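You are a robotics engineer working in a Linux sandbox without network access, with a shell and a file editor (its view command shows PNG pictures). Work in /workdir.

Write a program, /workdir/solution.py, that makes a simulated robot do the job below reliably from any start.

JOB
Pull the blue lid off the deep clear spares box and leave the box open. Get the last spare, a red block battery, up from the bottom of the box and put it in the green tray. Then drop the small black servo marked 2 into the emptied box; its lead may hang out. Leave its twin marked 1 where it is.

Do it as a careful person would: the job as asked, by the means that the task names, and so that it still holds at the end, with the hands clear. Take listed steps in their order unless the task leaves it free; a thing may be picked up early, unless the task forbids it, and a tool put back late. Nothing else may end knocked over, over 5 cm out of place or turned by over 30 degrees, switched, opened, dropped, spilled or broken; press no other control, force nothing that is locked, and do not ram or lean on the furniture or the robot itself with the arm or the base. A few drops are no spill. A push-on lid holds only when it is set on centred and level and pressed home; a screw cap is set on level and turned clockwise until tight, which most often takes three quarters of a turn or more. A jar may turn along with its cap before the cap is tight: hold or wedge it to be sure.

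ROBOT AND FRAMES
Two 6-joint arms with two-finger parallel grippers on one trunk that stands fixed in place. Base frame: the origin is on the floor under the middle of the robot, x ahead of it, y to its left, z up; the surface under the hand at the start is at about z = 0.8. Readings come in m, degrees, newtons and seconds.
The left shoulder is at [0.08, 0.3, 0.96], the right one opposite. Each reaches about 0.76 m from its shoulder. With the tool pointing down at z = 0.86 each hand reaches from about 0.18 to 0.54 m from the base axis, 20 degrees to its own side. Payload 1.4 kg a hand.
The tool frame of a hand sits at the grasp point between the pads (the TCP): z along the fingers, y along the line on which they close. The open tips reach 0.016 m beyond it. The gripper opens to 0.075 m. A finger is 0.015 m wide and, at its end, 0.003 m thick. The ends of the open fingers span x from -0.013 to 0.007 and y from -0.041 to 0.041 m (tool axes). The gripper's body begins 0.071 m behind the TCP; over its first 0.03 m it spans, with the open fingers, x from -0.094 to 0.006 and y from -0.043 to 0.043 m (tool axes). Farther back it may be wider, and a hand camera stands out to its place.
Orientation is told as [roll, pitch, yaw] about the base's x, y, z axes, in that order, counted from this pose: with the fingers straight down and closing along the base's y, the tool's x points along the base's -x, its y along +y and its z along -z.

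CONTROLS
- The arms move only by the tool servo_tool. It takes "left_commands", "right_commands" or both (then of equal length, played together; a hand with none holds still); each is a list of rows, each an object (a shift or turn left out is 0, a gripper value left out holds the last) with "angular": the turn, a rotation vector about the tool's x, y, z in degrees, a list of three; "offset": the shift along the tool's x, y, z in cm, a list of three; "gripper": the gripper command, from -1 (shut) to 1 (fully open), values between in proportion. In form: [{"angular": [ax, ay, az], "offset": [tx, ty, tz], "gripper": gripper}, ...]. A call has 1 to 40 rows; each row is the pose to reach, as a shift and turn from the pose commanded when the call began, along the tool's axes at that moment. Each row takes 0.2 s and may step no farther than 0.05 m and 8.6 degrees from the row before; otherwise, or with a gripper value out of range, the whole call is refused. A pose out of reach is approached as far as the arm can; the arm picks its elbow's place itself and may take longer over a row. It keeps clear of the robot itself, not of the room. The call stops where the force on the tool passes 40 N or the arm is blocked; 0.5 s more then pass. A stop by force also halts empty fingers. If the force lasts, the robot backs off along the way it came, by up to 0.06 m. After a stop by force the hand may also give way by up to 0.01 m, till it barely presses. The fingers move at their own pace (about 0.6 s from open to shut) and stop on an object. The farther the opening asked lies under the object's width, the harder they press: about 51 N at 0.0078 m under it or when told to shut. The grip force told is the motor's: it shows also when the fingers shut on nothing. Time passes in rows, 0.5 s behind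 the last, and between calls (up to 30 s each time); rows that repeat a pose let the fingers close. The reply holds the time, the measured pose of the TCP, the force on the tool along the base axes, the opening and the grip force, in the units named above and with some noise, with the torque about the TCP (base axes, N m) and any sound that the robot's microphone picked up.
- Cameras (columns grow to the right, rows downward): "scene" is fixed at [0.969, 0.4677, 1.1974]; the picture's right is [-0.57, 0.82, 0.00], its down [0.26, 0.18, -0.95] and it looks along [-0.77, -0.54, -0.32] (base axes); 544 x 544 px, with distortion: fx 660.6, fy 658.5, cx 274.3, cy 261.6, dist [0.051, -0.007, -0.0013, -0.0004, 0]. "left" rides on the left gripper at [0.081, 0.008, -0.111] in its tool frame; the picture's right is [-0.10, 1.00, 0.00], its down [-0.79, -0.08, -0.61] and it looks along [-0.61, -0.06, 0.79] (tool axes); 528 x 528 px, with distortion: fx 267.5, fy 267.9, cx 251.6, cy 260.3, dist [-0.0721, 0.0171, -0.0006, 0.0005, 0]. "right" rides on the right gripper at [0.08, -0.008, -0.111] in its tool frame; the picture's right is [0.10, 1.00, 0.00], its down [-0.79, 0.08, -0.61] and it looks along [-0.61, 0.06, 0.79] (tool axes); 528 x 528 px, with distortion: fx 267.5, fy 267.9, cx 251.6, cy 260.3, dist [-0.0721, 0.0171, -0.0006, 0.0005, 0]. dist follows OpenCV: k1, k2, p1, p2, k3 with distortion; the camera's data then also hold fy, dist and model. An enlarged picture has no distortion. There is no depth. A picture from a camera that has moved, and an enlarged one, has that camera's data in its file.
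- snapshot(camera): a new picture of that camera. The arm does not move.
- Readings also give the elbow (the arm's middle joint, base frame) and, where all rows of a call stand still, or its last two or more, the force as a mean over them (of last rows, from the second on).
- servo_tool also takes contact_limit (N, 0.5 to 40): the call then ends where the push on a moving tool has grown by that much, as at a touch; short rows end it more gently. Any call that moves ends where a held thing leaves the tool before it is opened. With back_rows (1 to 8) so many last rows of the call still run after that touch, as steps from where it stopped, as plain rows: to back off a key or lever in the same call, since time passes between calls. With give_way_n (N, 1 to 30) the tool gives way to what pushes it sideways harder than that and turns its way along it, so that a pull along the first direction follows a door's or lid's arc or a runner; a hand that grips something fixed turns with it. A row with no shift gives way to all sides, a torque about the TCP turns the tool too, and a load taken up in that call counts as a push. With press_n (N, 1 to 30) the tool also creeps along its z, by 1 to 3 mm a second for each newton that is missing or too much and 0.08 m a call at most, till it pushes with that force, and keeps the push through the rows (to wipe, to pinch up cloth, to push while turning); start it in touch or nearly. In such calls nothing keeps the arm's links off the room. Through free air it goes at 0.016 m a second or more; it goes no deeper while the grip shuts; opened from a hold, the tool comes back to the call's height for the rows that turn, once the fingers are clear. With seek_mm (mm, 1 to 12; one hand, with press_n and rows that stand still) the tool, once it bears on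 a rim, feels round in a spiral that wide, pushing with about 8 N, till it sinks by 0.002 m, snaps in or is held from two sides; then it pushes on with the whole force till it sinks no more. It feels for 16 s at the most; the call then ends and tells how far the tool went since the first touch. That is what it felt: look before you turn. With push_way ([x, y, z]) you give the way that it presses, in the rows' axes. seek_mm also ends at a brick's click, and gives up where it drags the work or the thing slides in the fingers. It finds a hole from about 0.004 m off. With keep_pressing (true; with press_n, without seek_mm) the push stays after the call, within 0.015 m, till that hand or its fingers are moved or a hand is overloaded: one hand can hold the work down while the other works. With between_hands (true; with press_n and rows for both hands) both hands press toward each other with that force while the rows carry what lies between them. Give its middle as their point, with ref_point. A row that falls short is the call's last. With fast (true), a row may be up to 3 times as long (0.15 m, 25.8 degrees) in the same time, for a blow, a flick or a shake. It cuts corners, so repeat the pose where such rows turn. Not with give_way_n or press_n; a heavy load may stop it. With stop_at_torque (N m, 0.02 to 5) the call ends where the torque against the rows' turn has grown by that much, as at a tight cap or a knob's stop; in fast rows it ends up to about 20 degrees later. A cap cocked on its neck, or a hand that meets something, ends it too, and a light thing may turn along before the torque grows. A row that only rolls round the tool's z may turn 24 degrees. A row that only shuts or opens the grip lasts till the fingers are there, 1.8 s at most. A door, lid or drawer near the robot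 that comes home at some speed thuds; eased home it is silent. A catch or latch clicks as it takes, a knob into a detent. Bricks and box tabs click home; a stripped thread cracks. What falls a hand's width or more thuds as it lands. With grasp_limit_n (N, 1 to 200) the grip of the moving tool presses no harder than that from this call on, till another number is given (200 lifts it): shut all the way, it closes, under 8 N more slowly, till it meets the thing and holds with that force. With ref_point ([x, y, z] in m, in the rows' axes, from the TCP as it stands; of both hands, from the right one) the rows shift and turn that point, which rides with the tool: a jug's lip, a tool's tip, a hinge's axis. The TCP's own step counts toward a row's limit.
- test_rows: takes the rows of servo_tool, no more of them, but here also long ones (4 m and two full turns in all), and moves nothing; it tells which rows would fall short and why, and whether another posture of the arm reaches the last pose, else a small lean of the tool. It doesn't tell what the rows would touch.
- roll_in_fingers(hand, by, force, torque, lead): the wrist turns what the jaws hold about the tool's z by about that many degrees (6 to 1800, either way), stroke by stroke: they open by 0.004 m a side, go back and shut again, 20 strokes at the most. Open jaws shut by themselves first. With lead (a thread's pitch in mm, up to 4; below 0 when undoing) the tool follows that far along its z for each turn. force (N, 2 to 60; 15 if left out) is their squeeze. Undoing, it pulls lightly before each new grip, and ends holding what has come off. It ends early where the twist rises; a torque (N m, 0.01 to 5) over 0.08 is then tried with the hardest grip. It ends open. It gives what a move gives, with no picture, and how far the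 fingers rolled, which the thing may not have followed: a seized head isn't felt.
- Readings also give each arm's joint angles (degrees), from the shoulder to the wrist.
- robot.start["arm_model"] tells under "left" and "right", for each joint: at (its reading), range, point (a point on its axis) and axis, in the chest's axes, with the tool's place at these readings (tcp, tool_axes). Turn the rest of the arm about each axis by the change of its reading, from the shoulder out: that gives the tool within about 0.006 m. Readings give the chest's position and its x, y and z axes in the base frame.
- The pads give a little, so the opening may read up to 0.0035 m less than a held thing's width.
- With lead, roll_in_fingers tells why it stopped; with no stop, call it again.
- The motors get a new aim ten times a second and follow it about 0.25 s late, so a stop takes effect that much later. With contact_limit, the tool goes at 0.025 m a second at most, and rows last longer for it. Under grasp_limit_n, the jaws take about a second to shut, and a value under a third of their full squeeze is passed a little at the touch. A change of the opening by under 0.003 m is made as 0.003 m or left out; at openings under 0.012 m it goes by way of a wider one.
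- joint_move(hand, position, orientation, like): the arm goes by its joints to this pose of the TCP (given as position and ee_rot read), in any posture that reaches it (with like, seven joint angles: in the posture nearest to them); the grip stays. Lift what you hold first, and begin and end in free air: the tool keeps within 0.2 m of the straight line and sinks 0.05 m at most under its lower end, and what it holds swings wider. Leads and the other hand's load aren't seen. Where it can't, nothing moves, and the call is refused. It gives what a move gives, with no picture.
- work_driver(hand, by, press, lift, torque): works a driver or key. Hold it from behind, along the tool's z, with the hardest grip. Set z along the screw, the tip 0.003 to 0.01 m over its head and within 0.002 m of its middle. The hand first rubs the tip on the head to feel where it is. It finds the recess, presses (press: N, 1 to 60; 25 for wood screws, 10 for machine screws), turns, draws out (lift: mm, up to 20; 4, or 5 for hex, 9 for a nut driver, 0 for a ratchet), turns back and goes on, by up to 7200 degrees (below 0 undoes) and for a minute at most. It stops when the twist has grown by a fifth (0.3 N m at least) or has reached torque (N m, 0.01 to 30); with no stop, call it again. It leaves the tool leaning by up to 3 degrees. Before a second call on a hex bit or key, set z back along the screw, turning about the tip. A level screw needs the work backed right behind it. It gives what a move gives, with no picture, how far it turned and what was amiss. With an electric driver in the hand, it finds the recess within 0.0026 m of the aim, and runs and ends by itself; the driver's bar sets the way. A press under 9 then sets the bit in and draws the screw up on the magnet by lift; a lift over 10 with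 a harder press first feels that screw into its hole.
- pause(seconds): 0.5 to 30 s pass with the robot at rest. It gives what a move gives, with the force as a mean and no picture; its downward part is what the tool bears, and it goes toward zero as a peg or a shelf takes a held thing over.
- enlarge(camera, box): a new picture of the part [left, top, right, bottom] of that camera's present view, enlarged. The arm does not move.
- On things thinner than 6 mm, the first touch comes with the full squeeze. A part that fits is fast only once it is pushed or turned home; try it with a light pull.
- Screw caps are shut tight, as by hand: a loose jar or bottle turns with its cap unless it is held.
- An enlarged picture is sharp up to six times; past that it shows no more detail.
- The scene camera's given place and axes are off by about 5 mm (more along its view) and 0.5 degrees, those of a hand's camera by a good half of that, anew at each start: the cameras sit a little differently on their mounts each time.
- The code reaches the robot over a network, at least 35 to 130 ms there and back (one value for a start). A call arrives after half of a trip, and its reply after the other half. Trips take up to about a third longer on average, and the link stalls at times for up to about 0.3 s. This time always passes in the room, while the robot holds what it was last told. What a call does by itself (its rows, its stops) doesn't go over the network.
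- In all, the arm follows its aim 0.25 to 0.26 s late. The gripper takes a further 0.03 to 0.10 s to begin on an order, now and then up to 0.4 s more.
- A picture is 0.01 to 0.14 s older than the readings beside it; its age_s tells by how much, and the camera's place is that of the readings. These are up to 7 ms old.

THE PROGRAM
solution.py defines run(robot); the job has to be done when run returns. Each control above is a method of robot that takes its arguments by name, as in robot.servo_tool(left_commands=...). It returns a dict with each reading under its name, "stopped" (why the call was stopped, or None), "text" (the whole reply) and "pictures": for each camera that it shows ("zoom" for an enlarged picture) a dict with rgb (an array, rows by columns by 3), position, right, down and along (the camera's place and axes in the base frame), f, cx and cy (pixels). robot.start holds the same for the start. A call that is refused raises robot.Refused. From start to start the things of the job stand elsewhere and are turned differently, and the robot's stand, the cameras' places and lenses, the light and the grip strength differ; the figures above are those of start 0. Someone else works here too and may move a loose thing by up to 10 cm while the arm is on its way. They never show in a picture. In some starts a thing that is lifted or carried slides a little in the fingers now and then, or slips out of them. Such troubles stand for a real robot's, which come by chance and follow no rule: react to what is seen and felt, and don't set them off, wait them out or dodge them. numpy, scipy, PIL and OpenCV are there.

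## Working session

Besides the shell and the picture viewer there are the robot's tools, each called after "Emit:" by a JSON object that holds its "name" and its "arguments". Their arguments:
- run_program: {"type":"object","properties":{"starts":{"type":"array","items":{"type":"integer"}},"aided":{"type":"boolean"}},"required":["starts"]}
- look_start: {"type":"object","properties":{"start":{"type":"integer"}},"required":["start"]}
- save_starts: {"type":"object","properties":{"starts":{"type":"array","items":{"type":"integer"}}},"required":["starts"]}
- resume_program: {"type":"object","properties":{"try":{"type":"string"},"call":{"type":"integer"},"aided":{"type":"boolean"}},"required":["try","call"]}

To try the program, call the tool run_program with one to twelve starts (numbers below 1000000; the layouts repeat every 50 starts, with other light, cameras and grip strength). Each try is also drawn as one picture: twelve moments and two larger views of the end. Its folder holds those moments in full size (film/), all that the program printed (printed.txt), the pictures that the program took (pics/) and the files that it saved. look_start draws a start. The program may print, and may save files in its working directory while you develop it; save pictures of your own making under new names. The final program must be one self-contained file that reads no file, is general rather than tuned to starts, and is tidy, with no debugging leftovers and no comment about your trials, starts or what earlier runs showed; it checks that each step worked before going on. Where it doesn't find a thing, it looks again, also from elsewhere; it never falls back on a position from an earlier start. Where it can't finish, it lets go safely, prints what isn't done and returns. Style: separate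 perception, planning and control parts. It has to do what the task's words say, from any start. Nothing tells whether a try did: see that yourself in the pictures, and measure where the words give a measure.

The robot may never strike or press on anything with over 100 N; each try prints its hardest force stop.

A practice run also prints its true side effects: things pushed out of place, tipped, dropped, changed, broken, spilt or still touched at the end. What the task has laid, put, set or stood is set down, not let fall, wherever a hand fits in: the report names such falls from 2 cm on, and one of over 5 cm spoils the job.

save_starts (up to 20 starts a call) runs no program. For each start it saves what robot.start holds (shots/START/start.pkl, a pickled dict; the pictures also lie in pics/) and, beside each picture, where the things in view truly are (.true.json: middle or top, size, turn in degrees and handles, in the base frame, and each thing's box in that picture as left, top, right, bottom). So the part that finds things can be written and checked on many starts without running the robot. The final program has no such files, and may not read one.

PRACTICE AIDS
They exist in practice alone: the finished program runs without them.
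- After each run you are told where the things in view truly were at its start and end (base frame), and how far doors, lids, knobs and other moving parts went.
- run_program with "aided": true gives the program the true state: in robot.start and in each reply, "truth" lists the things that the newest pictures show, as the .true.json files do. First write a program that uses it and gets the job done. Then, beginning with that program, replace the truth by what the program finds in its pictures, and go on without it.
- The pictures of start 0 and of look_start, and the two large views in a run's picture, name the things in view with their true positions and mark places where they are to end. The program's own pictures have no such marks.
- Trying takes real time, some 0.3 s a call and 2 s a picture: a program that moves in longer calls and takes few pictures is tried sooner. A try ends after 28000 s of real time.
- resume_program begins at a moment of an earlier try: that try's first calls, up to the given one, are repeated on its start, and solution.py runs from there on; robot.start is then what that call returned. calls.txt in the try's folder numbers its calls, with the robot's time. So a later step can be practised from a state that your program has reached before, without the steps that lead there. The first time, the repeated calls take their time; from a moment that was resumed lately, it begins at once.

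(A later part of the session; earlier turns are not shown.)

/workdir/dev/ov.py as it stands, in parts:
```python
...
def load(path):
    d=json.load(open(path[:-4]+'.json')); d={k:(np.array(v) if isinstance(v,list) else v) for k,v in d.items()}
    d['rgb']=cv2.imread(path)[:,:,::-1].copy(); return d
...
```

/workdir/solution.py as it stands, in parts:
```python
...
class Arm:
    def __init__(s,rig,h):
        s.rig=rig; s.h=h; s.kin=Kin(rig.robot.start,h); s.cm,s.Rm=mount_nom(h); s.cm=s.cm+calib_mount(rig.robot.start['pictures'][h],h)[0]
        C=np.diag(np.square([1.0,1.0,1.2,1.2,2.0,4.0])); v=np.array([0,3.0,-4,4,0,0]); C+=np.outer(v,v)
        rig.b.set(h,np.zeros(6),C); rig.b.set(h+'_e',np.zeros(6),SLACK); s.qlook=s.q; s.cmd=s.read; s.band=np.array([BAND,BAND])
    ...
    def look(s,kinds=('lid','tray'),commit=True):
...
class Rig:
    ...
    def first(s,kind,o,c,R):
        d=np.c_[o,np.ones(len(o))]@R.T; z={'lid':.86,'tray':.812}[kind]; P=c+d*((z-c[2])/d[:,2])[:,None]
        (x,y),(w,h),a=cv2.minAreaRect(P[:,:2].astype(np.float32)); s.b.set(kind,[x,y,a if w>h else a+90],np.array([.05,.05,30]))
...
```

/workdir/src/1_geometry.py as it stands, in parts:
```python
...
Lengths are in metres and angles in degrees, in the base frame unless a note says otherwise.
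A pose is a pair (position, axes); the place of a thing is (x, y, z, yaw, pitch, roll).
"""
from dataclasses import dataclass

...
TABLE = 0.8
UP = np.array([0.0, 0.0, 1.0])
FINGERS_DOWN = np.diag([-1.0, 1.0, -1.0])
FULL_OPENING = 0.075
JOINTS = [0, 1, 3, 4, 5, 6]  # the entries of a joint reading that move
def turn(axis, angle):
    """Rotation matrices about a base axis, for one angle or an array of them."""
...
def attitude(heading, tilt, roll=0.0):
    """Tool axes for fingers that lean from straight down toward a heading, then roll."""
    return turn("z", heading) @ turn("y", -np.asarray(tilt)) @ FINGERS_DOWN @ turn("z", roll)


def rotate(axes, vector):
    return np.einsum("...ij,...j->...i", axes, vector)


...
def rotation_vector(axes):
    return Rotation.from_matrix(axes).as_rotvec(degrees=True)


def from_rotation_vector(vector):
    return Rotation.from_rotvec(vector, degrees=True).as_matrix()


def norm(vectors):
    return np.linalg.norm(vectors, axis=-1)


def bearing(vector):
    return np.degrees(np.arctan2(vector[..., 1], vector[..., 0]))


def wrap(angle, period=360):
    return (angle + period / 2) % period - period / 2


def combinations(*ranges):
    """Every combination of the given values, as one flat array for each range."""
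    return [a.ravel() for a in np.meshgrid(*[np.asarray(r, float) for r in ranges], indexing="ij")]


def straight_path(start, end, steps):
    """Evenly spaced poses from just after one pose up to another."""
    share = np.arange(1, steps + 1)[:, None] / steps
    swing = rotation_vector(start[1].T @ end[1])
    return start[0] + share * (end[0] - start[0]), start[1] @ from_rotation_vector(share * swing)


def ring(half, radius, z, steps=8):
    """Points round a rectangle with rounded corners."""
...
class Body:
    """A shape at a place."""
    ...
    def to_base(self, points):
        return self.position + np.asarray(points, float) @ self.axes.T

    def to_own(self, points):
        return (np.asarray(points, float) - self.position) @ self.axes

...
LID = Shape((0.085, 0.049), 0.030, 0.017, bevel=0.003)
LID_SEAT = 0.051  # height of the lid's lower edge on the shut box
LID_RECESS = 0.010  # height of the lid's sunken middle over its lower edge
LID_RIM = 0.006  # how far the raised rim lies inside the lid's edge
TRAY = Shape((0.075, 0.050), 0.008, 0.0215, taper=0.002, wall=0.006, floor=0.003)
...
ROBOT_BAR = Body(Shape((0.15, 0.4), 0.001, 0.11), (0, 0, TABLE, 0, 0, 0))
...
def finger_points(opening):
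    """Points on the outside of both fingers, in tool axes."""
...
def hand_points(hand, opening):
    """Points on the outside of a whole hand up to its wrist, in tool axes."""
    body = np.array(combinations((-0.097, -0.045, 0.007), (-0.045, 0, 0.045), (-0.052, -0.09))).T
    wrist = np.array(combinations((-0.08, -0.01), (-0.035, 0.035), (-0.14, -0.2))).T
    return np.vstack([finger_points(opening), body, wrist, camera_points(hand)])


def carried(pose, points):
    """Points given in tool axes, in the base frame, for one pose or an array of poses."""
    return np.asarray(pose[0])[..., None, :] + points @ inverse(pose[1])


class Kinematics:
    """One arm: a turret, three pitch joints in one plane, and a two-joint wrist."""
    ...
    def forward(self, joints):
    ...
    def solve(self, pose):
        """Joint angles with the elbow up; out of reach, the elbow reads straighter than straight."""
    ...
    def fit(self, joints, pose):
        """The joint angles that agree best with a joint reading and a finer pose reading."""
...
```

View /workdir/tmp/m.png

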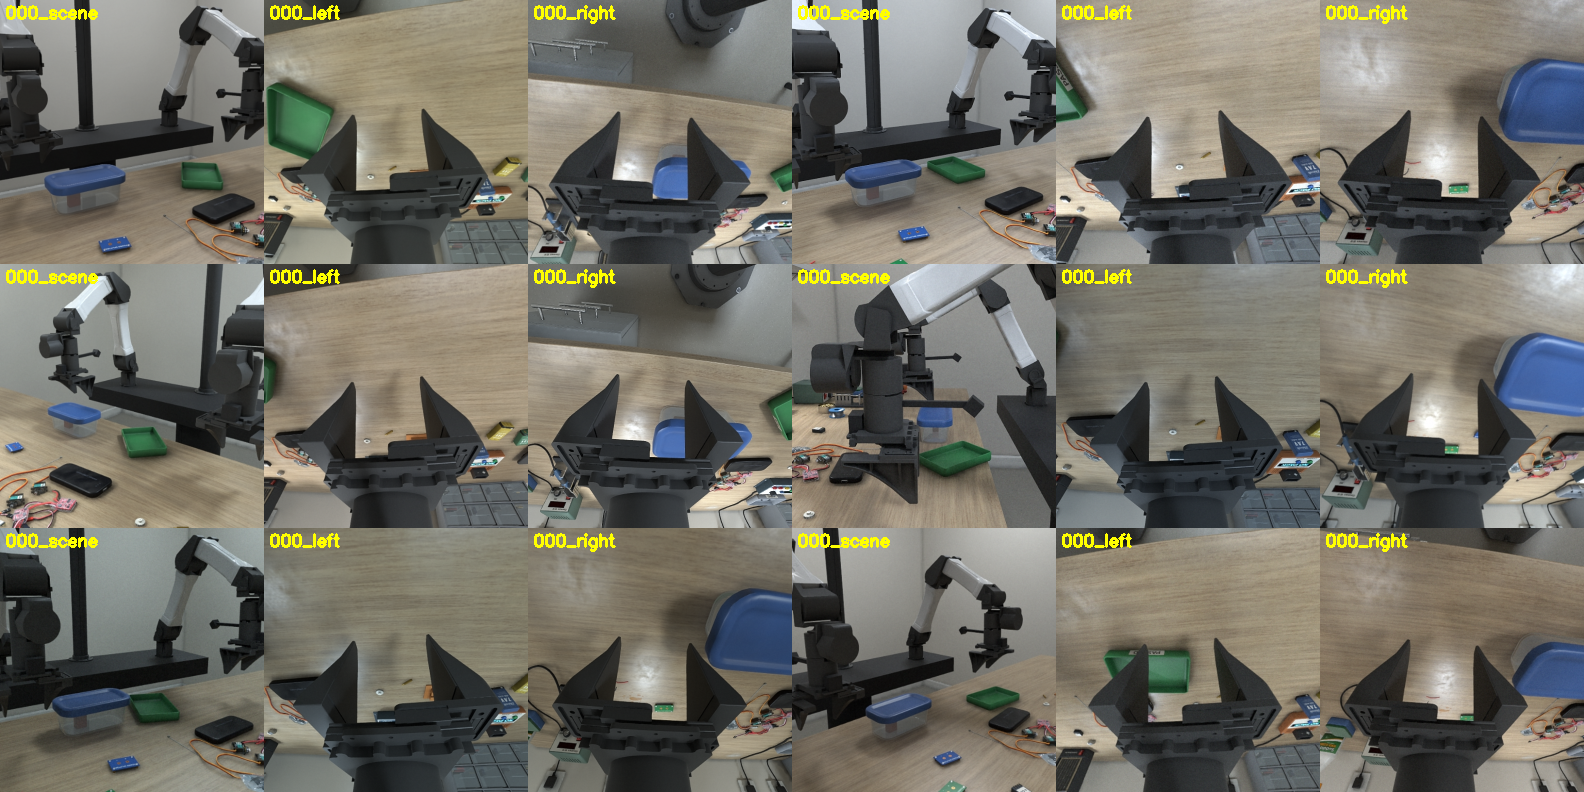

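```bash
cd /workdir; cat > src/2_perception.py <<'EOF'


# ======================================================================================
# Perception
# ======================================================================================

WOOD = np.array([163.0, 148.0, 125.0])  # the table's colour in a balanced picture
HAND_FOCUS = 267.0  # misfits are told in pixels of a hand camera
JOINT_SLACK = np.full(6, 0.25)  # what a joint's reading error changes from posture to posture
STEADY, MOVED, MISSED = "steady", "moved", "missed"


class Belief:
    """A joint Gaussian estimate of named groups of unknowns."""

    def __init__(self):
        self.mean, self.covariance, self.index = np.zeros(0), np.zeros((0, 0)), {}

    def __getitem__(self, name):
        return self.mean[self.index[name]]

    def spread(self, name):
        return np.sqrt(np.diag(self.covariance)[self.index[name]])

    def reset(self, name, mean, covariance):
        if name not in self.index:
            self.index[name] = len(self.mean) + np.arange(len(mean))
            self.mean = np.pad(self.mean, (0, len(mean)))
            self.covariance = np.pad(self.covariance, (0, len(mean)))
        i = self.index[name]
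        self.mean[i] = mean
        self.covariance[i, :] = self.covariance[:, i] = 0
        self.covariance[np.ix_(i, i)] = covariance

    def loosen(self, name, spread, keep=1.0):
        i = self.index[name]
        self.mean[i] *= keep
        self.covariance[i, :] *= keep
        self.covariance[:, i] *= keep
        self.covariance[i, i] += np.square(spread)

    def update(self, names, residuals):
        """Takes in residuals in pixels, a function of the named groups; outliers weigh little.

        Returns the residuals that remain and how many variances the estimate had to move.
        """
        i = np.concatenate([self.index[name] for name in names])
        cuts = np.cumsum([len(self.index[name]) for name in names])[:-1]
        prior = self.covariance[np.ix_(i, i)] + 1e-14 * np.eye(len(i))
        root, unit, shift = np.linalg.cholesky(prior), np.eye(len(i)), np.zeros(len(i))

        def misses(at):
            return residuals(*np.split(self.mean[i] + root @ at, cuts))

        for scale in (30, 8, 3, 1.2, 0.8, 0.8, 0.8):
            miss = misses(shift)
            slopes = np.array([misses(shift + 1e-3 * step) - miss for step in unit]).T / 1e-3
            weight = min(1, 14 / len(miss)) * 5 / scale / (1 + (miss / scale) ** 2)
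            information = slopes.T @ (slopes * weight[:, None]) + unit
            shift = shift - np.linalg.solve(information, slopes.T @ (weight * miss) + shift)
        miss, gain = misses(shift), self.covariance[:, i] @ np.linalg.inv(prior)
        self.mean = self.mean + gain @ root @ shift
        self.covariance += gain @ (root @ np.linalg.inv(information) @ root.T - prior) @ gain.T
        return miss, float(shift @ shift)


def sample(image, pixels):
    return ndimage.map_coordinates(image, [pixels[..., 1], pixels[..., 0]], order=1, mode="nearest")


def pinhole(pose, points):
    """Where points lie on the unit image plane of a camera."""
    seen = (np.asarray(points, float) - pose[0]) @ pose[1]
    return seen[..., :2] / np.maximum(seen[..., 2:], 0.005)


def outside_hull(corners, points):
    """Signed distance of flat points from the convex hull of some corners."""
    hull = corners[cv2.convexHull(corners.astype(np.float32), returnPoints=False).ravel()]
    sides = np.roll(hull, -1, axis=0) - hull
    normals = sides[:, ::-1] * [1, -1] / np.maximum(norm(sides), 1e-12)[:, None]
    return (points @ normals.T - np.sum(hull * normals, axis=1)).max(axis=1)


class View:
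    """A picture, its lens, and its camera's pose as a function of some unknowns."""

    def __init__(self, picture, gains, unknowns, place_camera):
        self.rgb = np.clip(picture["rgb"] * gains, 0, 255).astype(np.float32)
        self.size = np.array(self.rgb.shape[1::-1])
        self.focus = np.array([picture["f"], picture.get("fy", picture["f"])])
        self.centre = np.array([picture["cx"], picture["cy"]])
        self.bend = np.zeros(5) if picture.get("dist") is None else np.array(picture["dist"], float)
        self.unknowns, self.place_camera = unknowns, place_camera
        self.pose = None

    def aim(self, belief):
        self.pose = self.place_camera(*[belief[name] for name in self.unknowns])
        return self

    def project(self, points, pose=None):
        x, y = np.moveaxis(np.clip(pinhole(pose or self.pose, points), -2, 2), -1, 0)
        k1, k2, p1, p2, _ = self.bend
        r2 = x * x + y * y
        radial = 1 + k1 * r2 + k2 * r2 * r2
        bent = np.stack([x * radial + 2 * p1 * x * y + p2 * (r2 + 2 * x * x),
                         y * radial + p1 * (r2 + 2 * y * y) + 2 * p2 * x * y], axis=-1)
        return bent * self.focus + self.centre

    def unbend(self, pixels):
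        flat = ((np.asarray(pixels, float) - self.centre) / self.focus).reshape(-1, 1, 2)
        return cv2.undistortPointsIter(flat, np.eye(3), self.bend, None, None, (3, 20, 1e-9))[:, 0]

    def on_level(self, pixels, z):
        """Where the rays through some pixels meet a level plane."""
        rays = np.insert(self.unbend(pixels), 2, 1, axis=1) @ self.pose[1].T
        return self.pose[0] + rays * (z - self.pose[0][2]) / np.minimum(rays[:, 2:], -0.02)

    def holds(self, pixels, border=1):
        return np.all((pixels >= border) & (pixels <= self.size - 1 - border), axis=-1)

    def smooth(self, sigma=0.8):
        return cv2.GaussianBlur(self.rgb, (0, 0), sigma)

    def colours(self):
        """Hue in degrees, saturation from 0 to 1 and value from 0 to 255."""
        return np.moveaxis(cv2.cvtColor(self.smooth(), cv2.COLOR_RGB2HSV), -1, 0)


def told_pose(picture):
    axes = np.array([picture["right"], picture["down"], picture["along"]], float).T
    return np.array(picture["position"], float), Rotation.from_matrix(axes).as_matrix()


def white_balance(picture):
    """Gains that give the table its usual colour in this camera."""
    view = View(picture, 1.0, [], None)
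    table = np.array(combinations(np.arange(0.33, 0.62, 0.01), np.arange(-0.5, 0.5, 0.01), [TABLE])).T
    pixels = view.project(table, told_pose(picture))
    column, row = pixels[view.holds(pixels)].round().astype(int).T
    red, green, blue = colours = view.smooth(1.5)[row, column].T
    wooden = (red > 1.08 * blue) & (red < 2.2 * blue) & (red > 0.95 * green) & (green > 50)
    return WOOD / np.median(colours[:, wooden], axis=1) if wooden.sum() > 100 else np.ones(3)


def camera_seat(picture, hand):
    """A hand camera's pose in tool axes, corrected by where it sees the open fingertips."""
    side = 1 if hand == "left" else -1
    along, right = np.array([-0.6091, -0.0596 * side, 0.7908]), np.array([-0.0975 * side, 0.9952, 0])
    axes = Rotation.from_matrix(np.c_[right, np.cross(along, right), along]).as_matrix()
    position = np.array([0.080, 0.0077 * side, -0.1118])
    view = View(picture, 1.0, [], None)
    brightness = cv2.GaussianBlur(np.log(view.rgb.max(axis=2) + 15), (0, 0), 0.7)
    slope = [cv2.Sobel(brightness, cv2.CV_32F, *order) / 8 for order in ((1, 0), (0, 1))]
    profile = np.array([[0.007, 0.0075, -0.014], [0.007, 0.0028, 0.013], [0.007, 0, 0.013],
                        [-0.0035, 0, 0.013], [-0.0345, 0, -0.014]]) + [0, FULL_OPENING / 2, 0]
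    fingers = {sign: profile * [1, sign, 1] for sign in (-1, 1)}
    tips = np.array([finger[2] for finger in fingers.values()])
    for span, step in ((20, 1.0), (2, 0.2), (0.6, 0.1)):
        shifts = np.array(combinations(*[np.arange(-span, span + step / 2, step)] * 2)).T
        seen = []
        for sign, finger in fingers.items():
            corners, score = view.project(finger, (position, axes)), 0
            for a, b in zip(corners[:-1], corners[1:]):
                count = int(np.ceil(norm(b - a)))
                pixels = a + (b - a) * (np.arange(count)[:, None] + 0.5) / count + shifts[:, None]
                outward = sign * (b - a)[::-1] * [-1, 1] / count
                rise = sum(sample(part, pixels) * share for part, share in zip(slope, outward))
                score = score + np.tanh(rise / 0.3).sum(axis=1)
            seen.append(corners[2] + shifts[np.argmax(score)])
        position = least_squares(lambda at: (view.project(tips, (at, axes)) - seen).ravel(),
                                 position, x_scale=0.001).x
    return position, axes


def patches(mask, least):
    """The connected parts of a mask with at least so many pixels, the largest first."""
    _, labels, stats, _ = cv2.connectedComponentsWithStats(mask.astype(np.uint8))
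    order = 1 + np.argsort(-stats[1:, cv2.CC_STAT_AREA])
    return [labels == i for i in order if stats[i, cv2.CC_STAT_AREA] >= least]


def trace(view, patch, strength, hidden):
    """Finely placed pixels round a patch, where its strength falls off and nothing hides it."""
    contours, _ = cv2.findContours(patch.astype(np.uint8), cv2.RETR_EXTERNAL, cv2.CHAIN_APPROX_NONE)
    line = max(contours, key=len)[:, 0].astype(float)
    line = ndimage.gaussian_filter1d(line, 2.0, axis=0, mode="wrap")
    along = np.roll(line, -1, axis=0) - np.roll(line, 1, axis=0)
    outward = along[:, ::-1] * [-1, 1] / np.maximum(norm(along), 1e-9)[:, None]
    line, outward = line[::3], outward[::3]
    steps = np.arange(-4, 4.1, 0.5)
    fall = np.maximum(-np.diff(sample(strength, line[:, None] + steps[:, None] * outward[:, None])), 0) ** 2
    edge = line + outward * (fall @ (steps[1:] - 0.25) / np.maximum(fall.sum(axis=1), 1e-9))[:, None]
    beyond = line + 4 * outward
    return edge[view.holds(beyond) & (sample(hidden.astype(np.float32), beyond) < 0.5)]


def colour_outlines(view, hues, saturation, channels, least):
    """Outlines of the patches in a range of hues; black hands may hide parts of them."""
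    hue, sat, value = view.colours()
    mask = (np.abs(wrap(hue - np.mean(hues))) < np.ptp(hues) / 2) & (sat > saturation) & (value > 18)
    mask = cv2.morphologyEx(mask.astype(np.uint8), cv2.MORPH_OPEN, np.ones((3, 3)))
    strength, hidden = view.rgb @ np.float32(channels), (value < 80) & (sat < 0.24)
    outlines = [trace(view, patch, strength, hidden) for patch in patches(mask, least)[:3]]
    return [outline for outline in outlines if len(outline) >= 20]


def lid_outlines(view):
    return colour_outlines(view, (200, 240), 0.28, (-1, 0, 1), 1500)


def tray_outlines(view):
    return colour_outlines(view, (100, 176), 0.28, (-1, 1, 0), 1500)


@dataclass(frozen=True)
class Posture:
    """A way in which a thing may rest: how high its base lies, and how sure that is."""

    shape: Shape
    rise: float = 0.0
    rise_spread: float = 0.0003
    lean_spread: float = 0.1


LID_SHUT = Posture(LID, LID_SEAT)
LID_LYING = Posture(LID)
LID_ASKEW = Posture(LID, 0.035, 0.025, 20.0)
TRAY_STANDING = Posture(TRAY)


class World:
    """What is known of the things on the table and of the errors in the robot's readings."""

    OUTLINES = {"lid": lid_outlines, "tray": tray_outlines}

    def __init__(self, start, kinematics):
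        pictures = start["pictures"]
        self.kinematics = kinematics
        self.gains = {camera: white_balance(picture) for camera, picture in pictures.items()}
        self.seats = {hand: camera_seat(pictures[hand], hand) for hand in kinematics}
        self.postures = {"lid": [LID_SHUT], "tray": [TRAY_STANDING]}
        self.shapes, self.looked_from, self.wide_views = {}, {}, []
        self.belief = Belief()
        self.belief.reset("scene", np.zeros(6), np.diag(np.square([0.005] * 3 + [0.5] * 3)))
        sag = np.array([0, 3, -4, 4, 0, 0])
        for hand in kinematics:
            errors = np.diag(np.square([1, 1, 1.2, 1.2, 2, 4])) + np.outer(sag, sag)
            self.belief.reset(hand, np.zeros(6), errors)
            self.belief.reset(hand + " slack", np.zeros(6), np.diag(JOINT_SLACK ** 2))

    def offsets(self, hand):
        """What has to be added to an arm's joint readings."""
        return self.belief[hand] + self.belief[hand + " slack"]

    def body(self, name):
        return Body(self.shapes[name], self.belief[name])

    def bodies(self, *left_out):
        return [self.body(name) for name in self.shapes if name not in left_out]

    def forget(self, name):
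        self.shapes.pop(name, None)

    def expect(self, name, shape, place, spread):
        self.shapes[name] = shape
        self.belief.reset(name, place, np.diag(np.square(spread)))

    def touched(self, name):
        self.belief.loosen(name, [0.004, 0.004, 0, 3, 0, 0])

    def scene_view(self, picture):
        position, axes = told_pose(picture)

        def place_camera(error):
            return position + error[:3], from_rotation_vector(error[3:]) @ axes

        return View(picture, self.gains["scene"], ["scene"], place_camera).aim(self.belief)

    def hand_view(self, picture, hand, joints):
        """The view of a picture taken at these joint readings."""
        way = norm(joints - self.looked_from.get(hand, joints))
        keep = np.exp(-way / 60) * (0.9 if way > 0.1 else 1)
        self.belief.loosen(hand + " slack", JOINT_SLACK * np.sqrt(1 - keep ** 2), keep)
        self.looked_from[hand] = joints

        def place_camera(offsets, slack):
            position, axes = self.kinematics[hand].forward(joints + offsets + slack)
            return position + axes @ self.seats[hand][0], axes @ self.seats[hand][1]

        return View(picture, self.gains[hand], [hand, hand + " slack"], place_camera).aim(self.belief)

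    def sight(self, view, name):
        """Looks for a thing in a view, and tells whether it is where it was believed to be."""
        outlines = self.OUTLINES[name](view.aim(self.belief))
        if name in self.shapes:
            fits = [self._fit(view, name, self.shapes[name], copy.deepcopy(self.belief), outline)
                    for outline in outlines]
            if self._adopt(name, fits):
                return STEADY
        fits = [self._fit(view, name, posture.shape, belief, outline, 0.45)
                for outline in outlines for posture in self.postures[name]
                for belief in self._guesses(view, name, posture, outline)]
        return MOVED if self._adopt(name, fits) else MISSED

    def _guesses(self, view, name, posture, outline):
        base = TABLE + posture.rise
        spots = view.on_level(outline, base + posture.shape.height / 2)[:, :2]
        middle, sides, yaw = cv2.minAreaRect(spots.astype(np.float32))
        size = 2 * posture.shape.half[0]
        if not 0.5 * size < max(sides) < 1.5 * size + 3 * posture.shape.height:
            return
        spread = [0.05, 0.05, posture.rise_spread, 40, posture.lean_spread, posture.lean_spread]
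        for swing in (0, 90):
            belief = copy.deepcopy(self.belief)
            belief.reset(name, [*middle, base, yaw + swing, 0, 0], np.diag(np.square(spread)))
            yield belief

    @staticmethod
    def _fit(view, name, shape, belief, outline, least_share=0.0):
        """Fits a shape's silhouette to an outline; gives a cost, infinite for a bad fit."""
        points, hull = view.unbend(outline), shape.hull()

        def silhouette(*values):
            return pinhole(view.place_camera(*values[:-1]), Body(shape, values[-1]).to_base(hull))

        names = view.unknowns + [name]
        misses, surprise = belief.update(names, lambda *v: outside_hull(silhouette(*v), points) * HAND_FOCUS)
        misfit = np.percentile(np.abs(misses), 75)
        corners = silhouette(*[belief[n] for n in names]) * view.focus
        share = 3 * np.sum(np.abs(misses) < 1) / cv2.arcLength(cv2.convexHull(np.float32(corners)), True)
        good = misfit < 0.9 and surprise < 45 and share > least_share
        note(f"fit {name} {view.unknowns[0]} n={len(points)} misfit={misfit:.2f} surprise={surprise:.1f} share={share:.2f} {belief[name].round(4)}")  # DEV
        return (30 * misfit + surprise - 20 * min(share, 1) if good else np.inf), shape, belief

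    def _adopt(self, name, fits):
        cost, shape, belief = min(fits, key=lambda fit: fit[0], default=(np.inf, None, None))
        if np.isfinite(cost):
            self.shapes[name], self.belief = shape, belief
        return np.isfinite(cost)


class Clutter:
    """A map of where the table has not been seen bare; low things may lie there."""

    CORNER, CELL, CELLS, HEIGHT = np.array([0.1, -0.65]), 0.004, (190, 325), 0.016

    def __init__(self, world):
        cells = np.moveaxis(np.indices(self.CELLS), 0, -1) * self.CELL + self.CORNER
        spots = np.insert(cells, 2, TABLE, axis=-1)
        self.bare = np.zeros(self.CELLS, bool)
        for view in world.wide_views:
            hue, sat, value = view.aim(world.belief).colours()
            wooden = (hue > 24) & (hue < 52) & (sat > 0.11) & (sat < 0.45) & (value > 55)
            pixels, rays = view.project(spots), spots - view.pose[0]
            steep = -rays[..., 2] > 0.35 * norm(rays)
            self.bare |= steep & view.holds(pixels) & (sample(np.float32(wooden), pixels) > 0.9)
        specks = ~self.bare & ~ndimage.binary_opening(~self.bare, np.ones((1, 2))) \
            & ~ndimage.binary_opening(~self.bare, np.ones((2, 1)))
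        self.bare |= specks
        self.room = (ndimage.distance_transform_edt(np.pad(self.bare, 1))[1:-1, 1:-1]
                     - ndimage.distance_transform_edt(~self.bare)) * self.CELL

    def beside(self, points):
        return sample(self.room.T, (points[..., :2] - self.CORNER) / self.CELL)

    def distance(self, points):
        return np.maximum(self.beside(points), points[..., 2] - TABLE - self.HEIGHT)
EOF
cat > src/3_planning.py <<'EOF'


# ======================================================================================
# Planning
# ======================================================================================

PINCH_OPENING = 0.03
HOLD_TILT, HOLD_HEIGHT = -36, 0.018  # the holding hand leans in under the end of the lid
HOLD_READY, HOLD_HOME = 0.1, 0.058  # its distance from the box's middle, before and in the hold


class Setback(Exception):
    """A step has not gone as planned; it may be tried again after a new look."""


def shifted(pose, shift):
    return pose[0] + shift, pose[1]


def pick(poses, index):
    return poses[0][index], poses[1][index]


def cheapest(costs, what):
    best = int(np.argmin(costs))
    if not np.isfinite(costs[best]):
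        raise Setback(f"found no way to {what}")
    return best


def shortfall(room, least, ample):
    """A cost that rises from 0 at ample room to 1 at the least, and is infinite below that."""
    return np.where(room < least, np.inf, np.clip((ample - room) / (ample - least), 0, None) ** 2)


def clearance(points, obstacles):
    """The least distance of each set of points from any of the obstacles."""
    return np.min([obstacle.distance(points).min(axis=-1) for obstacle in obstacles + [ROBOT_BAR]], axis=0)


def headroom(points):
    return points[..., 2].min(axis=-1) - TABLE


class Planner:
    """Chooses poses and ways from what the world holds."""

    def __init__(self, world):
        self.world, self.kinematics = world, world.kinematics

    def strain(self, hand, poses):
        """The cost of coming near the joint limits, in truth or by the readings."""
        arm, belief = self.kinematics[hand], self.world.belief
        joints, (low, high) = arm.solve(poses), arm.limits.T.copy()
        low[2] = arm.straight_elbow + 6
        room = np.min([np.minimum(at - low, high - at) for at in (joints, joints - belief[hand])], axis=0)
        return shortfall(room - np.minimum(1.5 * belief.spread(hand), 8) * [1, 1, 0, 1, 1, 1], 3, 30).sum(axis=-1)

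    def parking(self, hand):
        side = self.kinematics[hand].side
        return np.array([0.33, 0.42 * side, TABLE + 0.17]), attitude(20 * side, 10)

    def route(self, hand, start, goal, shell):
        """Joint angles from one posture to another, raised at the shoulder to clear everything."""
        arm, obstacles = self.kinematics[hand], self.world.bodies()
        steps = int(np.ceil(max(np.abs(goal - start).max() / 3, 8)))
        share = np.linspace(0, 1, steps + 1)
        direct = start + share[:, None] * (goal - start)
        arch = np.sin(np.pi * share)[:, None] ** 0.5 * [0, 1, 0, 0, 0, 0]
        for lift in range(0, 42, 2):
            points = carried(arm.forward(direct - lift * arch), shell)
            room = np.minimum(clearance(points, obstacles), headroom(points) - Clutter.HEIGHT)
            wanted = np.minimum(room[0] + 0.1 * share, room[-1] + 0.1 * (1 - share)) - 0.002
            if np.all(room >= np.minimum(wanted, 0.025)):
                return (direct - lift * arch)[1:]
        raise Setback(f"found no free way for the {hand} arm")

    def viewpoint(self, hand, target, distance, swing=0, slant=25):
        """A pose that shows a target clear of the fingers.

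        If it can, the camera looks at that slant from straight down, and swung by so much
        from the arm's own direction.
        """
        toward = bearing(target - self.kinematics[hand].base)
        turned, tilt, reach = combinations(np.arange(-60, 61, 10), np.arange(-15, 51, 5), (1, 1.2, 1.5, 1.9))
        axes = attitude(toward + turned, tilt)
        sight = turn("y", -13) @ UP * (distance * reach)[:, None]
        poses = target - rotate(axes, sight + self.world.seats[hand][0]), axes
        points = carried(poses, hand_points(hand, FULL_OPENING))
        room = np.minimum(clearance(points, self.world.bodies()), headroom(points) - 0.02)
        costs = (self.strain(hand, poses) + shortfall(room, 0.03, 0.05) + 3 * (reach - 1)
                 + ((turned - swing) / 40) ** 2 + ((tilt + 13 - slant) / 25) ** 2)
        return pick(poses, cheapest(costs, f"look with the {hand} hand"))

    @staticmethod
    def hold(lid, end, distance, height=HOLD_HEIGHT):
        """The pose of the hand that takes the box by one end, low down where it is narrow."""
        position = lid.to_base([end * distance, 0, 0]) * [1, 1, 0] + (TABLE + height) * UP
        return position, attitude(bearing(end * lid.axes[:, 0]), HOLD_TILT)

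    @staticmethod
    def pinch(lid, end, side, tilt):
        """The pose of the hand whose fingers stand on the lid, astride the rim of a long side."""
        axes = lid.axes @ attitude(90 - 90 * end, tilt)
        depth = -(finger_points(0) @ attitude(0, tilt).T)[:, 2].min()
        return lid.to_base([end * 0.005, side * (LID.half[1] - LID_RIM), LID_RECESS + depth]), axes

    def lid_pull(self):
        """Which hand holds which end of the shut box, and how the other one pinches the lid."""
        lid, others = self.world.body("lid"), self.world.bodies("lid", "box", "battery")
        options, costs = [], []
        for holder, puller in (("right", "left"), ("left", "right")):
            for end, side, tilt in zip(*combinations((-1, 1), (-1, 1), (44, 48, 52, 56))):
                hold, pinch = self.hold(lid, end, HOLD_HOME), self.pinch(lid, end, side, tilt)
                ready = self.hold(lid, end, HOLD_READY)
                room = min(clearance(carried(ready, hand_points(holder, FULL_OPENING)), others),
                           clearance(carried(pinch, hand_points(puller, PINCH_OPENING)), others))
                crossed = end * lid.axes[1, 0] * self.kinematics[holder].side < -0.3
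                options.append((holder, puller, end, side, tilt))
                costs.append(self.strain(holder, hold) + self.strain(holder, ready) + self.strain(puller, pinch)
                             + shortfall(room, 0.003, 0.02) + ((tilt - 48) / 12) ** 2 + (np.inf if crossed else 0))
        return options[cheapest(costs, "hold the box and pinch its lid")]

    def lid_rest(self, hand, pinch, avoid):
        """The pose that lays the pinched lid on bare table, well away from the given spots."""
        lid, clutter = self.world.body("lid"), Clutter(self.world)
        obstacles = self.world.bodies("lid")
        x, y, swing = combinations(np.arange(0.25, 0.62, 0.02), np.arange(-0.54, 0.55, 0.02), np.arange(-90, 91, 30))
        keep = clutter.beside(np.c_[x, y]) > LID.half[1]
        spots, axes = np.c_[x, y, 0 * x + TABLE][keep], turn("z", lid.yaw + swing[keep])
        if not keep.any():
            raise Setback("found no bare table for the lid")
        poses = spots + axes @ lid.to_own(pinch[0]), axes @ lid.axes.T @ pinch[1]
        edge = carried((spots, axes), ring(LID.half, LID.radius, 0.0, 3))
        edge = np.concatenate([edge, (edge + np.roll(edge, 1, axis=1)) / 2], axis=1)
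        hand_room = clearance(carried(poses, hand_points(hand, PINCH_OPENING)), obstacles + [clutter])
        costs = (self.strain(hand, poses) + shortfall(clutter.beside(edge).min(axis=1), 0.004, 0.03)
                 + 2 * shortfall(clearance(edge, obstacles), 0.015, 0.07) + shortfall(hand_room, 0.005, 0.03)
                 + sum(3 * shortfall(norm(spots - spot), 0.1, 0.25) for spot in avoid)
                 + 1.5 * norm(spots - lid.position) + (swing[keep] / 120) ** 2)
        return pick(poses, cheapest(costs, "lay the lid down"))
EOF
cat > src/4_control.py <<'EOF'


# ======================================================================================
# Control
# ======================================================================================

DEAD_BAND = np.array([0.22, 0.8, 0.45, 0.35, 0.35, 0.38])  # how far each joint trails its aim


class Link:
    """The robot, with the readings of its latest reply."""

    def __init__(self, robot):
        self.robot, self.readings = robot, robot.start

    def move(self, **arguments):
        self.readings = self.robot.servo_tool(**arguments)
        return self.readings

    def snapshot(self, camera):
        return self.robot.snapshot(camera=camera)["pictures"][camera]

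    def enlarge(self, camera, box):
        return self.robot.enlarge(camera=camera, box=[int(side) for side in box])["pictures"]["zoom"]


class Arm:
    """Moves one hand to true poses, making up for reading errors and joint friction."""

    def __init__(self, link, world, hand):
        self.link, self.world, self.hand = link, world, hand
        self.kinematics = world.kinematics[hand]
        self.aim = self.read_pose()
        self.bands = np.array([DEAD_BAND, DEAD_BAND])  # for rising and for falling angles

    def read(self, name):
        return self.link.readings[f"{self.hand}_{name}"]

    def read_pose(self):
        axes = Rotation.from_euler("xyz", self.read("ee_rot"), degrees=True).as_matrix()
        return np.array(self.read("position")), axes @ FINGERS_DOWN

    def read_joints(self):
        return self.kinematics.fit(np.array(self.read("joint angles"))[JOINTS], self.read_pose())

    def joints(self):
        return self.read_joints() + self.world.offsets(self.hand)

    def pose(self):
        return self.kinematics.forward(self.joints())

    def command(self, poses, opening=None):
        """Plays poses as the robot reads them, in as many rows and calls as that takes."""
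        rows, last = [], self.aim
        for pose in zip(*poses):
            size = max(norm(pose[0] - last[0]) / 0.04, norm(rotation_vector(last[1].T @ pose[1])) / 7)
            rows += zip(*straight_path(last, pose, int(size) + 1))
            last = pose
        grip = {} if opening is None else {"gripper": float(np.clip(2 * opening / FULL_OPENING - 1, -1, 1))}
        while rows:
            position, axes = self.aim
            turns = rotation_vector(axes.T @ np.array([pose[1] for pose in rows[:40]]))
            count = max(1, int(np.cumprod(norm(turns) < 90).sum()))
            commands = [{"offset": (100 * (pose[0] - position) @ axes).tolist(), "angular": swing.tolist(), **grip}
                        for pose, swing in zip(rows[:count], turns)]
            stopped = self.link.move(**{self.hand + "_commands": commands})["stopped"]
            note(self.status(), 2)  # DEV
            if stopped:
                self.aim = self.read_pose()
                raise Setback(f"the {self.hand} arm stopped: {stopped}")
            self.aim, rows = rows[count - 1], rows[count:]

    def status(self):  # DEV
        p, R = self.pose()  # DEV
        heard = [l for l in self.link.readings['text'].split('\n') if 'heard' in l]  # DEV
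        return f"{self.link.readings['time']:.1f} {self.hand[0]} {p.round(4)} F={self.read('force')} op={self.read('opening')} gf={self.read('gripper_force')} q={self.read_joints().round(0)} {self.link.readings['stopped'] or ''} {heard or ''}"  # DEV
        # DEV
    def follow(self, path, opening=None):
        """Goes through true joint angles, each aim leading by its joint's dead band."""
        reached, way, aims = self.joints(), np.zeros(6), []
        for joints in path:
            moves = np.abs(joints - reached) > 0.04
            way, reached = np.where(moves, np.sign(joints - reached), way), np.where(moves, joints, reached)
            aims.append(joints - self.world.offsets(self.hand) + way * np.where(way > 0, *self.bands))
        aims = np.array(aims + aims[-1:])
        aims[:, 2] = np.maximum(aims[:, 2], self.kinematics.straight_elbow + 4)
        self.command(self.kinematics.forward(aims), opening)
        if norm(self.pose()[0] - self.kinematics.forward(path[-1])[0]) < 0.005:
            lag = np.clip((aims[-1] - self.read_joints()) * way, 0, 2 * DEAD_BAND)
            self.bands += 0.3 * (lag - self.bands) * [way > 0, way < 0]

    def line(self, pose, step=0.02, opening=None):
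        start = self.pose()
        size = max(norm(pose[0] - start[0]), norm(rotation_vector(start[1].T @ pose[1])) / 250)
        self.follow(self.kinematics.solve(straight_path(start, pose, int(size / step) + 1)), opening)

    def settle(self, pose, opening=None):
        """Goes to a pose in free air, and corrects the remaining miss."""
        for _ in range(3):
            self.line(pose, opening=opening)
            if norm(self.pose()[0] - pose[0]) < 0.0012:
                break

    def nudge(self, shift, rows=2):
        """Shifts the aim, wherever the hand has got to; what holds the hand back is pushed on."""
        self.command(straight_path(self.aim, shifted(self.aim, shift), rows))

    def grip(self, opening):
        self.command(straight_path(self.aim, self.aim, 5), opening)
        return self.read("opening")

    def heard(self, sound):
        return any(sound in line for line in self.link.readings["text"].splitlines() if "heard" in line)
EOF
sed -i 's/^from dataclasses import dataclass/import copy\nfrom dataclasses import dataclass/' src/1_geometry.py
cat > dev/devtools.py <<'EOF'


# DEV TOOLS
np.set_printoptions(precision=4, suppress=True, linewidth=200)
LOG = []
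def note(text, level=1):
    LOG.append(text)
    with open("log.txt", "a") as f: f.write(text + "\n")
EOF
cat > build.sh <<'EOF'
#!/bin/bash
# build.sh dev [job file] | final
cd /workdir
if [ "$1" = final ]; then cat src/1_*.py src/2_*.py src/3_*.py src/4_*.py src/5_*.py | grep -v '# DEV' > solution.py
else cat src/1_*.py dev/devtools.py src/2_*.py src/3_*.py src/4_*.py ${2:-src/5_job.py} > solution.py; fi
python3 -m py_compile solution.py && wc -l solution.py
EOF
chmod +x build.sh
cat > dev/t2.py <<'EOF'
import pickle,sys,json,time,os
src=''.join(open('/workdir/'+f).read() for f in ['src/1_geometry.py','dev/devtools.py','src/2_perception.py','src/3_planning.py','src/4_control.py'])
exec(src)
def note(t,level=1): LOG.append(t)
def start(s):
    S=pickle.load(open(f'/workdir/shots/{s}/start.pkl','rb'))
    T={}
    for c in('scene','left','right'):
        for t in json.load(open(f'/workdir/shots/{s}/pics/000_{c}.true.json'))['things']:
            if 'centre' in t: T[t['name']]=t
    W=World(S,{h:Kinematics(S,h) for h in('left','right')}); return S,T,W
if __name__=='__main__':
  for s in range(50):
    S,T,W=start(s); LOG.clear(); t=time.time(); out=[]
    views=[W.scene_view(S['pictures']['scene'])]+[W.hand_view(S['pictures'][h],h,np.array(S[h+'_joint angles'])[JOINTS]) for h in('left','right')]
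    for v in views: out.append(''.join(W.sight(v,n)[:2]+' ' for n in('lid','tray')))
    e=[np.r_[(W.belief[n][:2]-T[m]['centre'][:2])*1000,wrap(W.belief[n][3]-T[m]['yaw'],180)].round(0) if n in W.shapes else None for n,m in(('lid','lid'),('tray','passed parts tray'))]
    print(s,'|'.join(out),e,round(time.time()-t,1),[((W.seats[h][0]-[.08,.0077*k,-.1118])*1000).round(1) for h,k in(('left',1),('right',-1))])
EOF
python3 dev/t2.py | sed 's/array//g'
```

```text
0 mo mo |mi st |st mi  [([-5., -2.,  1.]), ([-6., -1.,  0.])] 0.1 [([-3.5,  2.3, -0.9]), ([1.1, 4.3, 2.1])]
1 mo mo |mi st |st st  [([-3.,  0.,  2.]), ([-1.,  1.,  1.])] 0.1 [([-0.5,  2.2, -1.5]), ([-0.4, -1. ,  4.3])]
2 mo mo |mi st |st mi  [([5., 2., 0.]), ([ 3.,  4., -0.])] 0.1 [([ 2.8,  0.4, -1.3]), ([ 1.5, -1.8, -0.6])]
3 mo mo |mi mi |st mi  [([-4.,  2.,  1.]), ([-8.,  6.,  1.])] 0.1 [([-0.9, -2. ,  3.6]), ([-1.5,  0.7,  3.7])]
4 mo mo |mi st |st mi  [([1., 3., 1.]), ([ 3.,  9., -0.])] 0.1 [([4.9, 1.6, 1.5]), ([ 4.2,  1.3, -4. ])]
5 mo mo |mi st |st mi  [([ 1., -4.,  0.]), ([-3., -3.,  0.])] 0.1 [([ 3.3,  4. , -0.9]), ([ 0.7,  0.9, -0.3])]
6 mo mi |mi mi |st mi  [([-8.,  6.,  1.]), None] 0.1 [([-0.3,  1.7,  3.7]), ([ 3.4, -0.7, -6. ])]
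7 mo mo |mi mi |st mi  [([-0., -0., -0.]), ([-1., -1., -0.])] 0.1 [([2.1, 1.2, 1. ]), ([ 0.4, -0.7, -2. ])]
8 mi mo |mi mi |mi mi  [None, ([-19.,   9.,   0.])] 0.1 [([ 5.8, -0.6, -4.6]), ([ 1.8, -2. ,  3.6])]
9 mo mo |mi mi |st mi  [([-2.,  2., -0.]), ([-4.,  6., -1.])] 0.1 [([-6. , -1.3,  3.6]), ([-1.1, -0.9, -0.3])]
10 mo mo |mi st |st mi  [([ 2., -2.,  0.]), ([-2., -3.,  0.])] 0.1 [([ 0.9,  0.5, -4.6]), ([-2.4,  0.6,  3.9])]
11 mi mo |mi st |mi mi  [None, ([0., 4., 1.])] 0.1 [([-0.2,  2. ,  0.6]), ([ 4.2,  3.1, -2.7])]
12 mo mo |mi st |st mi  [([1., 2., 0.]), ([ 1.,  1., -0.])] 0.1 [([2.9, 0.6, 1.3]), ([2.6, 2.2, 2.9])]
13 mo mo |mi st |st mi  [([-1., -0.,  0.]), ([-3.,  0., -1.])] 0.1 [([-2.2,  3.8,  4.6]), ([ 5.9, -4.5, -4.4])]
14 mo mo |mi mi |st mi  [([ 3., -4., -0.]), ([ 2., -1.,  0.])] 0.1 [([ 0.7, -0.6,  0.8]), ([-0.5, -2.7,  1.6])]
15 mi mo |mi mi |mi mi  [None, ([-8., 16., -1.])] 0.1 [([-4.1, -0.1,  0.2]), ([-1.1,  0.8,  1.8])]
16 mo mo |mi mi |mi st  [([2., 0., 1.]), ([0., 7., 1.])] 0.2 [([ 4. , -0.5, -4. ]), ([-1. ,  1.2,  3.4])]
17 mo mo |mi st |st mi  [([-3.,  1.,  1.]), ([-5.,  7.,  0.])] 0.1 [([ 5.3,  2.5, -3.1]), ([-2. , -1.4,  6.2])]
18 mo mo |mi st |st mi  [([-4., -1.,  0.]), ([-7., -3.,  1.])] 0.1 [([-0.2, -0.2,  0.4]), ([-2.2,  0.8,  2.2])]
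19 mo mo |mi st |st mi  [([-1., -5.,  0.]), ([-3., -4.,  1.])] 0.1 [([-2.5,  0.5, -1.9]), ([-0.4,  2.8,  0.6])]
20 mi mo |mi mi |mi mi  [None, ([-7., 15.,  1.])] 0.1 [([ 1.8,  0.4, -3.5]), ([ 1.1,  1.3, -1.5])]
21 mo mo |mi st |st mi  [([ 0., -4., -0.]), ([-1., -4., -1.])] 0.1 [([-3.5, -0.1,  6.7]), ([ 0.1,  3.3, -1.7])]
22 mi mo |mi st |mi mi  [None, ([-10.,  -2.,   0.])] 0.1 [([ 1.6, -0.9, -2. ]), ([ 4.2, -1.4,  0.3])]
23 mo mo |mi st |st mi  [([ 0., -1.,  0.]), ([ 2.,  0., -0.])] 0.1 [([ 0.6,  3.2, -0.4]), ([ 1.9,  1.6, -4.2])]
24 mi mo |mi st |mi mi  [None, ([-3., -3., -1.])] 0.1 [([-6.3, -0.4,  8.5]), ([ 1.4, -0.2, -1.3])]
25 mo mo |mi st |st mi  [([8., 1., 0.]), ([5., 3., 0.])] 0.1 [([ 0.8,  2.3, -2. ]), ([ 1.2,  4. , -0.8])]
26 mo mo |mi mi |st mi  [([-7.,  5.,  1.]), ([-10.,  14.,  -0.])] 0.1 [([1.4, 1.5, 0.5]), ([2.2, 0.7, 1.2])]
27 mo mo |mi st |st mi  [([-8., -1., -0.]), ([-5., -1., -0.])] 0.1 [([-3. ,  0.7,  0.9]), ([-0.6, -0.1,  0.6])]
28 mo mo |mi mi |st mi  [([-4., -3.,  1.]), ([-9., -4.,  1.])] 0.1 [([-0.8, -0.1,  0.3]), ([-0.1, -0.9,  0.9])]
29 mo mo |mi st |st mi  [([-0., -3., -0.]), ([ 0.,  0., -0.])] 0.1 [([ 0. , -0.4, -0. ]), ([-5. ,  0.8,  4.5])]
30 mo mo |mi st |st mi  [([-2.,  1.,  1.]), ([-5.,  4.,  0.])] 0.1 [([ 0.6,  2.6, -3.1]), ([-1.6,  1. , -1.2])]
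31 mo mo |mi st |st mi  [([ 0., -1.,  0.]), ([-2., -0., -0.])] 0.1 [([-0.6, -1.9, -1.4]), ([-2.9,  0.9,  4.2])]
32 mo mo |mi st |st mi  [([-3.,  0., -0.]), ([-5.,  5., -1.])] 0.1 [([ 0.6, -0.8,  4. ]), ([-2.8,  0.8,  2.2])]
33 mo mi |mi mi |st mi  [([ 4.,  3., -0.]), None] 0.1 [([-2.3, -5.2,  3. ]), ([2.9, 0.7, 0.4])]
34 mo mo |mi st |st mi  [([-5., -7.,  0.]), ([-6., -7., -1.])] 0.1 [([ 0.8, -2.2, -4.5]), ([ 0.1,  2.4, -3.5])]
35 mo mo |mi st |st mi  [([-2., -3.,  0.]), ([-2., -2., -0.])] 0.1 [([-0.7,  1.4, -4.7]), ([-1.9,  2.8,  1.2])]
36 mo mo |mi st |st mi  [([-2., -2.,  0.]), ([-5., -2., -0.])] 0.1 [([-5.5,  1. ,  2. ]), ([-3.5,  2.2,  3.8])]
37 mo mo |mi st |st mi  [([-4., -7.,  0.]), ([-7., -7.,  0.])] 0.1 [([-4.1,  1.3,  2.6]), ([-0.7,  0.3, -1.1])]
38 mo mo |mi mi |st mi  [([-1.,  3.,  1.]), ([-4.,  8., -0.])] 0.1 [([0.2, 0.3, 2.9]), ([-1.2,  1.4,  2.2])]
39 mo mo |mi st |st mi  [([0., 2., 0.]), ([-4.,  0.,  0.])] 0.1 [([-0.6,  0.2,  3.1]), ([4.6, 0.8, 1.2])]
40 mo mo |mi mi |st mi  [([ 0., -7.,  0.]), ([-2., -6.,  0.])] 0.1 [([-0.3, -1. ,  3. ]), ([-2.4,  0.4,  0.8])]
41 mo mo |mi st |st mi  [([0., 2., 1.]), ([-1.,  6., -1.])] 0.1 [([ 0.2, -0.9, -0.2]), ([ 0.8,  1. , -2.2])]
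42 mo mo |mi st |st mi  [([-1., -1., -0.]), ([-1.,  4., -0.])] 0.1 [([-2.7,  3.2,  4.5]), ([ 4. , -2. , -3.2])]
43 mo mo |mi st |st mi  [([ 5., -1., -1.]), ([9., 7., 0.])] 0.1 [([ 0.3, -0.8,  0.7]), ([-2.2,  1.1,  0.7])]
44 mo mi |mi mo |st mi  [([ 1.,  3., -0.]), ([-2., -8., -1.])] 0.1 [([ 3.1,  1.5, -1.6]), ([ 3. ,  0.2, -0.8])]
45 mo mo |mi mi |st mi  [([-0., -2.,  1.]), ([-2.,  2.,  0.])] 0.1 [([-0.7,  2.8,  3.6]), ([-1.7,  5.6,  1. ])]
46 mo mi |mi mo |st mi  [([2., 3., 0.]), ([ 5., -4.,  0.])] 0.1 [([ 3.1,  1.5, -1.4]), ([-0.2, -1.6,  2. ])]
47 mo mo |mi st |st mi  [([-2.,  1.,  0.]), ([-2.,  2., -0.])] 0.1 [([-2.6, -2.4,  2.7]), ([-4.1,  1.1,  5.9])]
48 mo mi |mi mi |st mi  [([-18.,  11.,   1.]), None] 0.1 [([ 2.8, -1. , -3.2]), ([-2.3, -1.7,  3.6])]
49 mo mo |mi st |st mi  [([ 3., -4., -0.]), ([-3., -8.,  0.])] 0.1 [([-2.1,  0.1,  4.9]), ([-2.9, -1.8, -0.5])]
```

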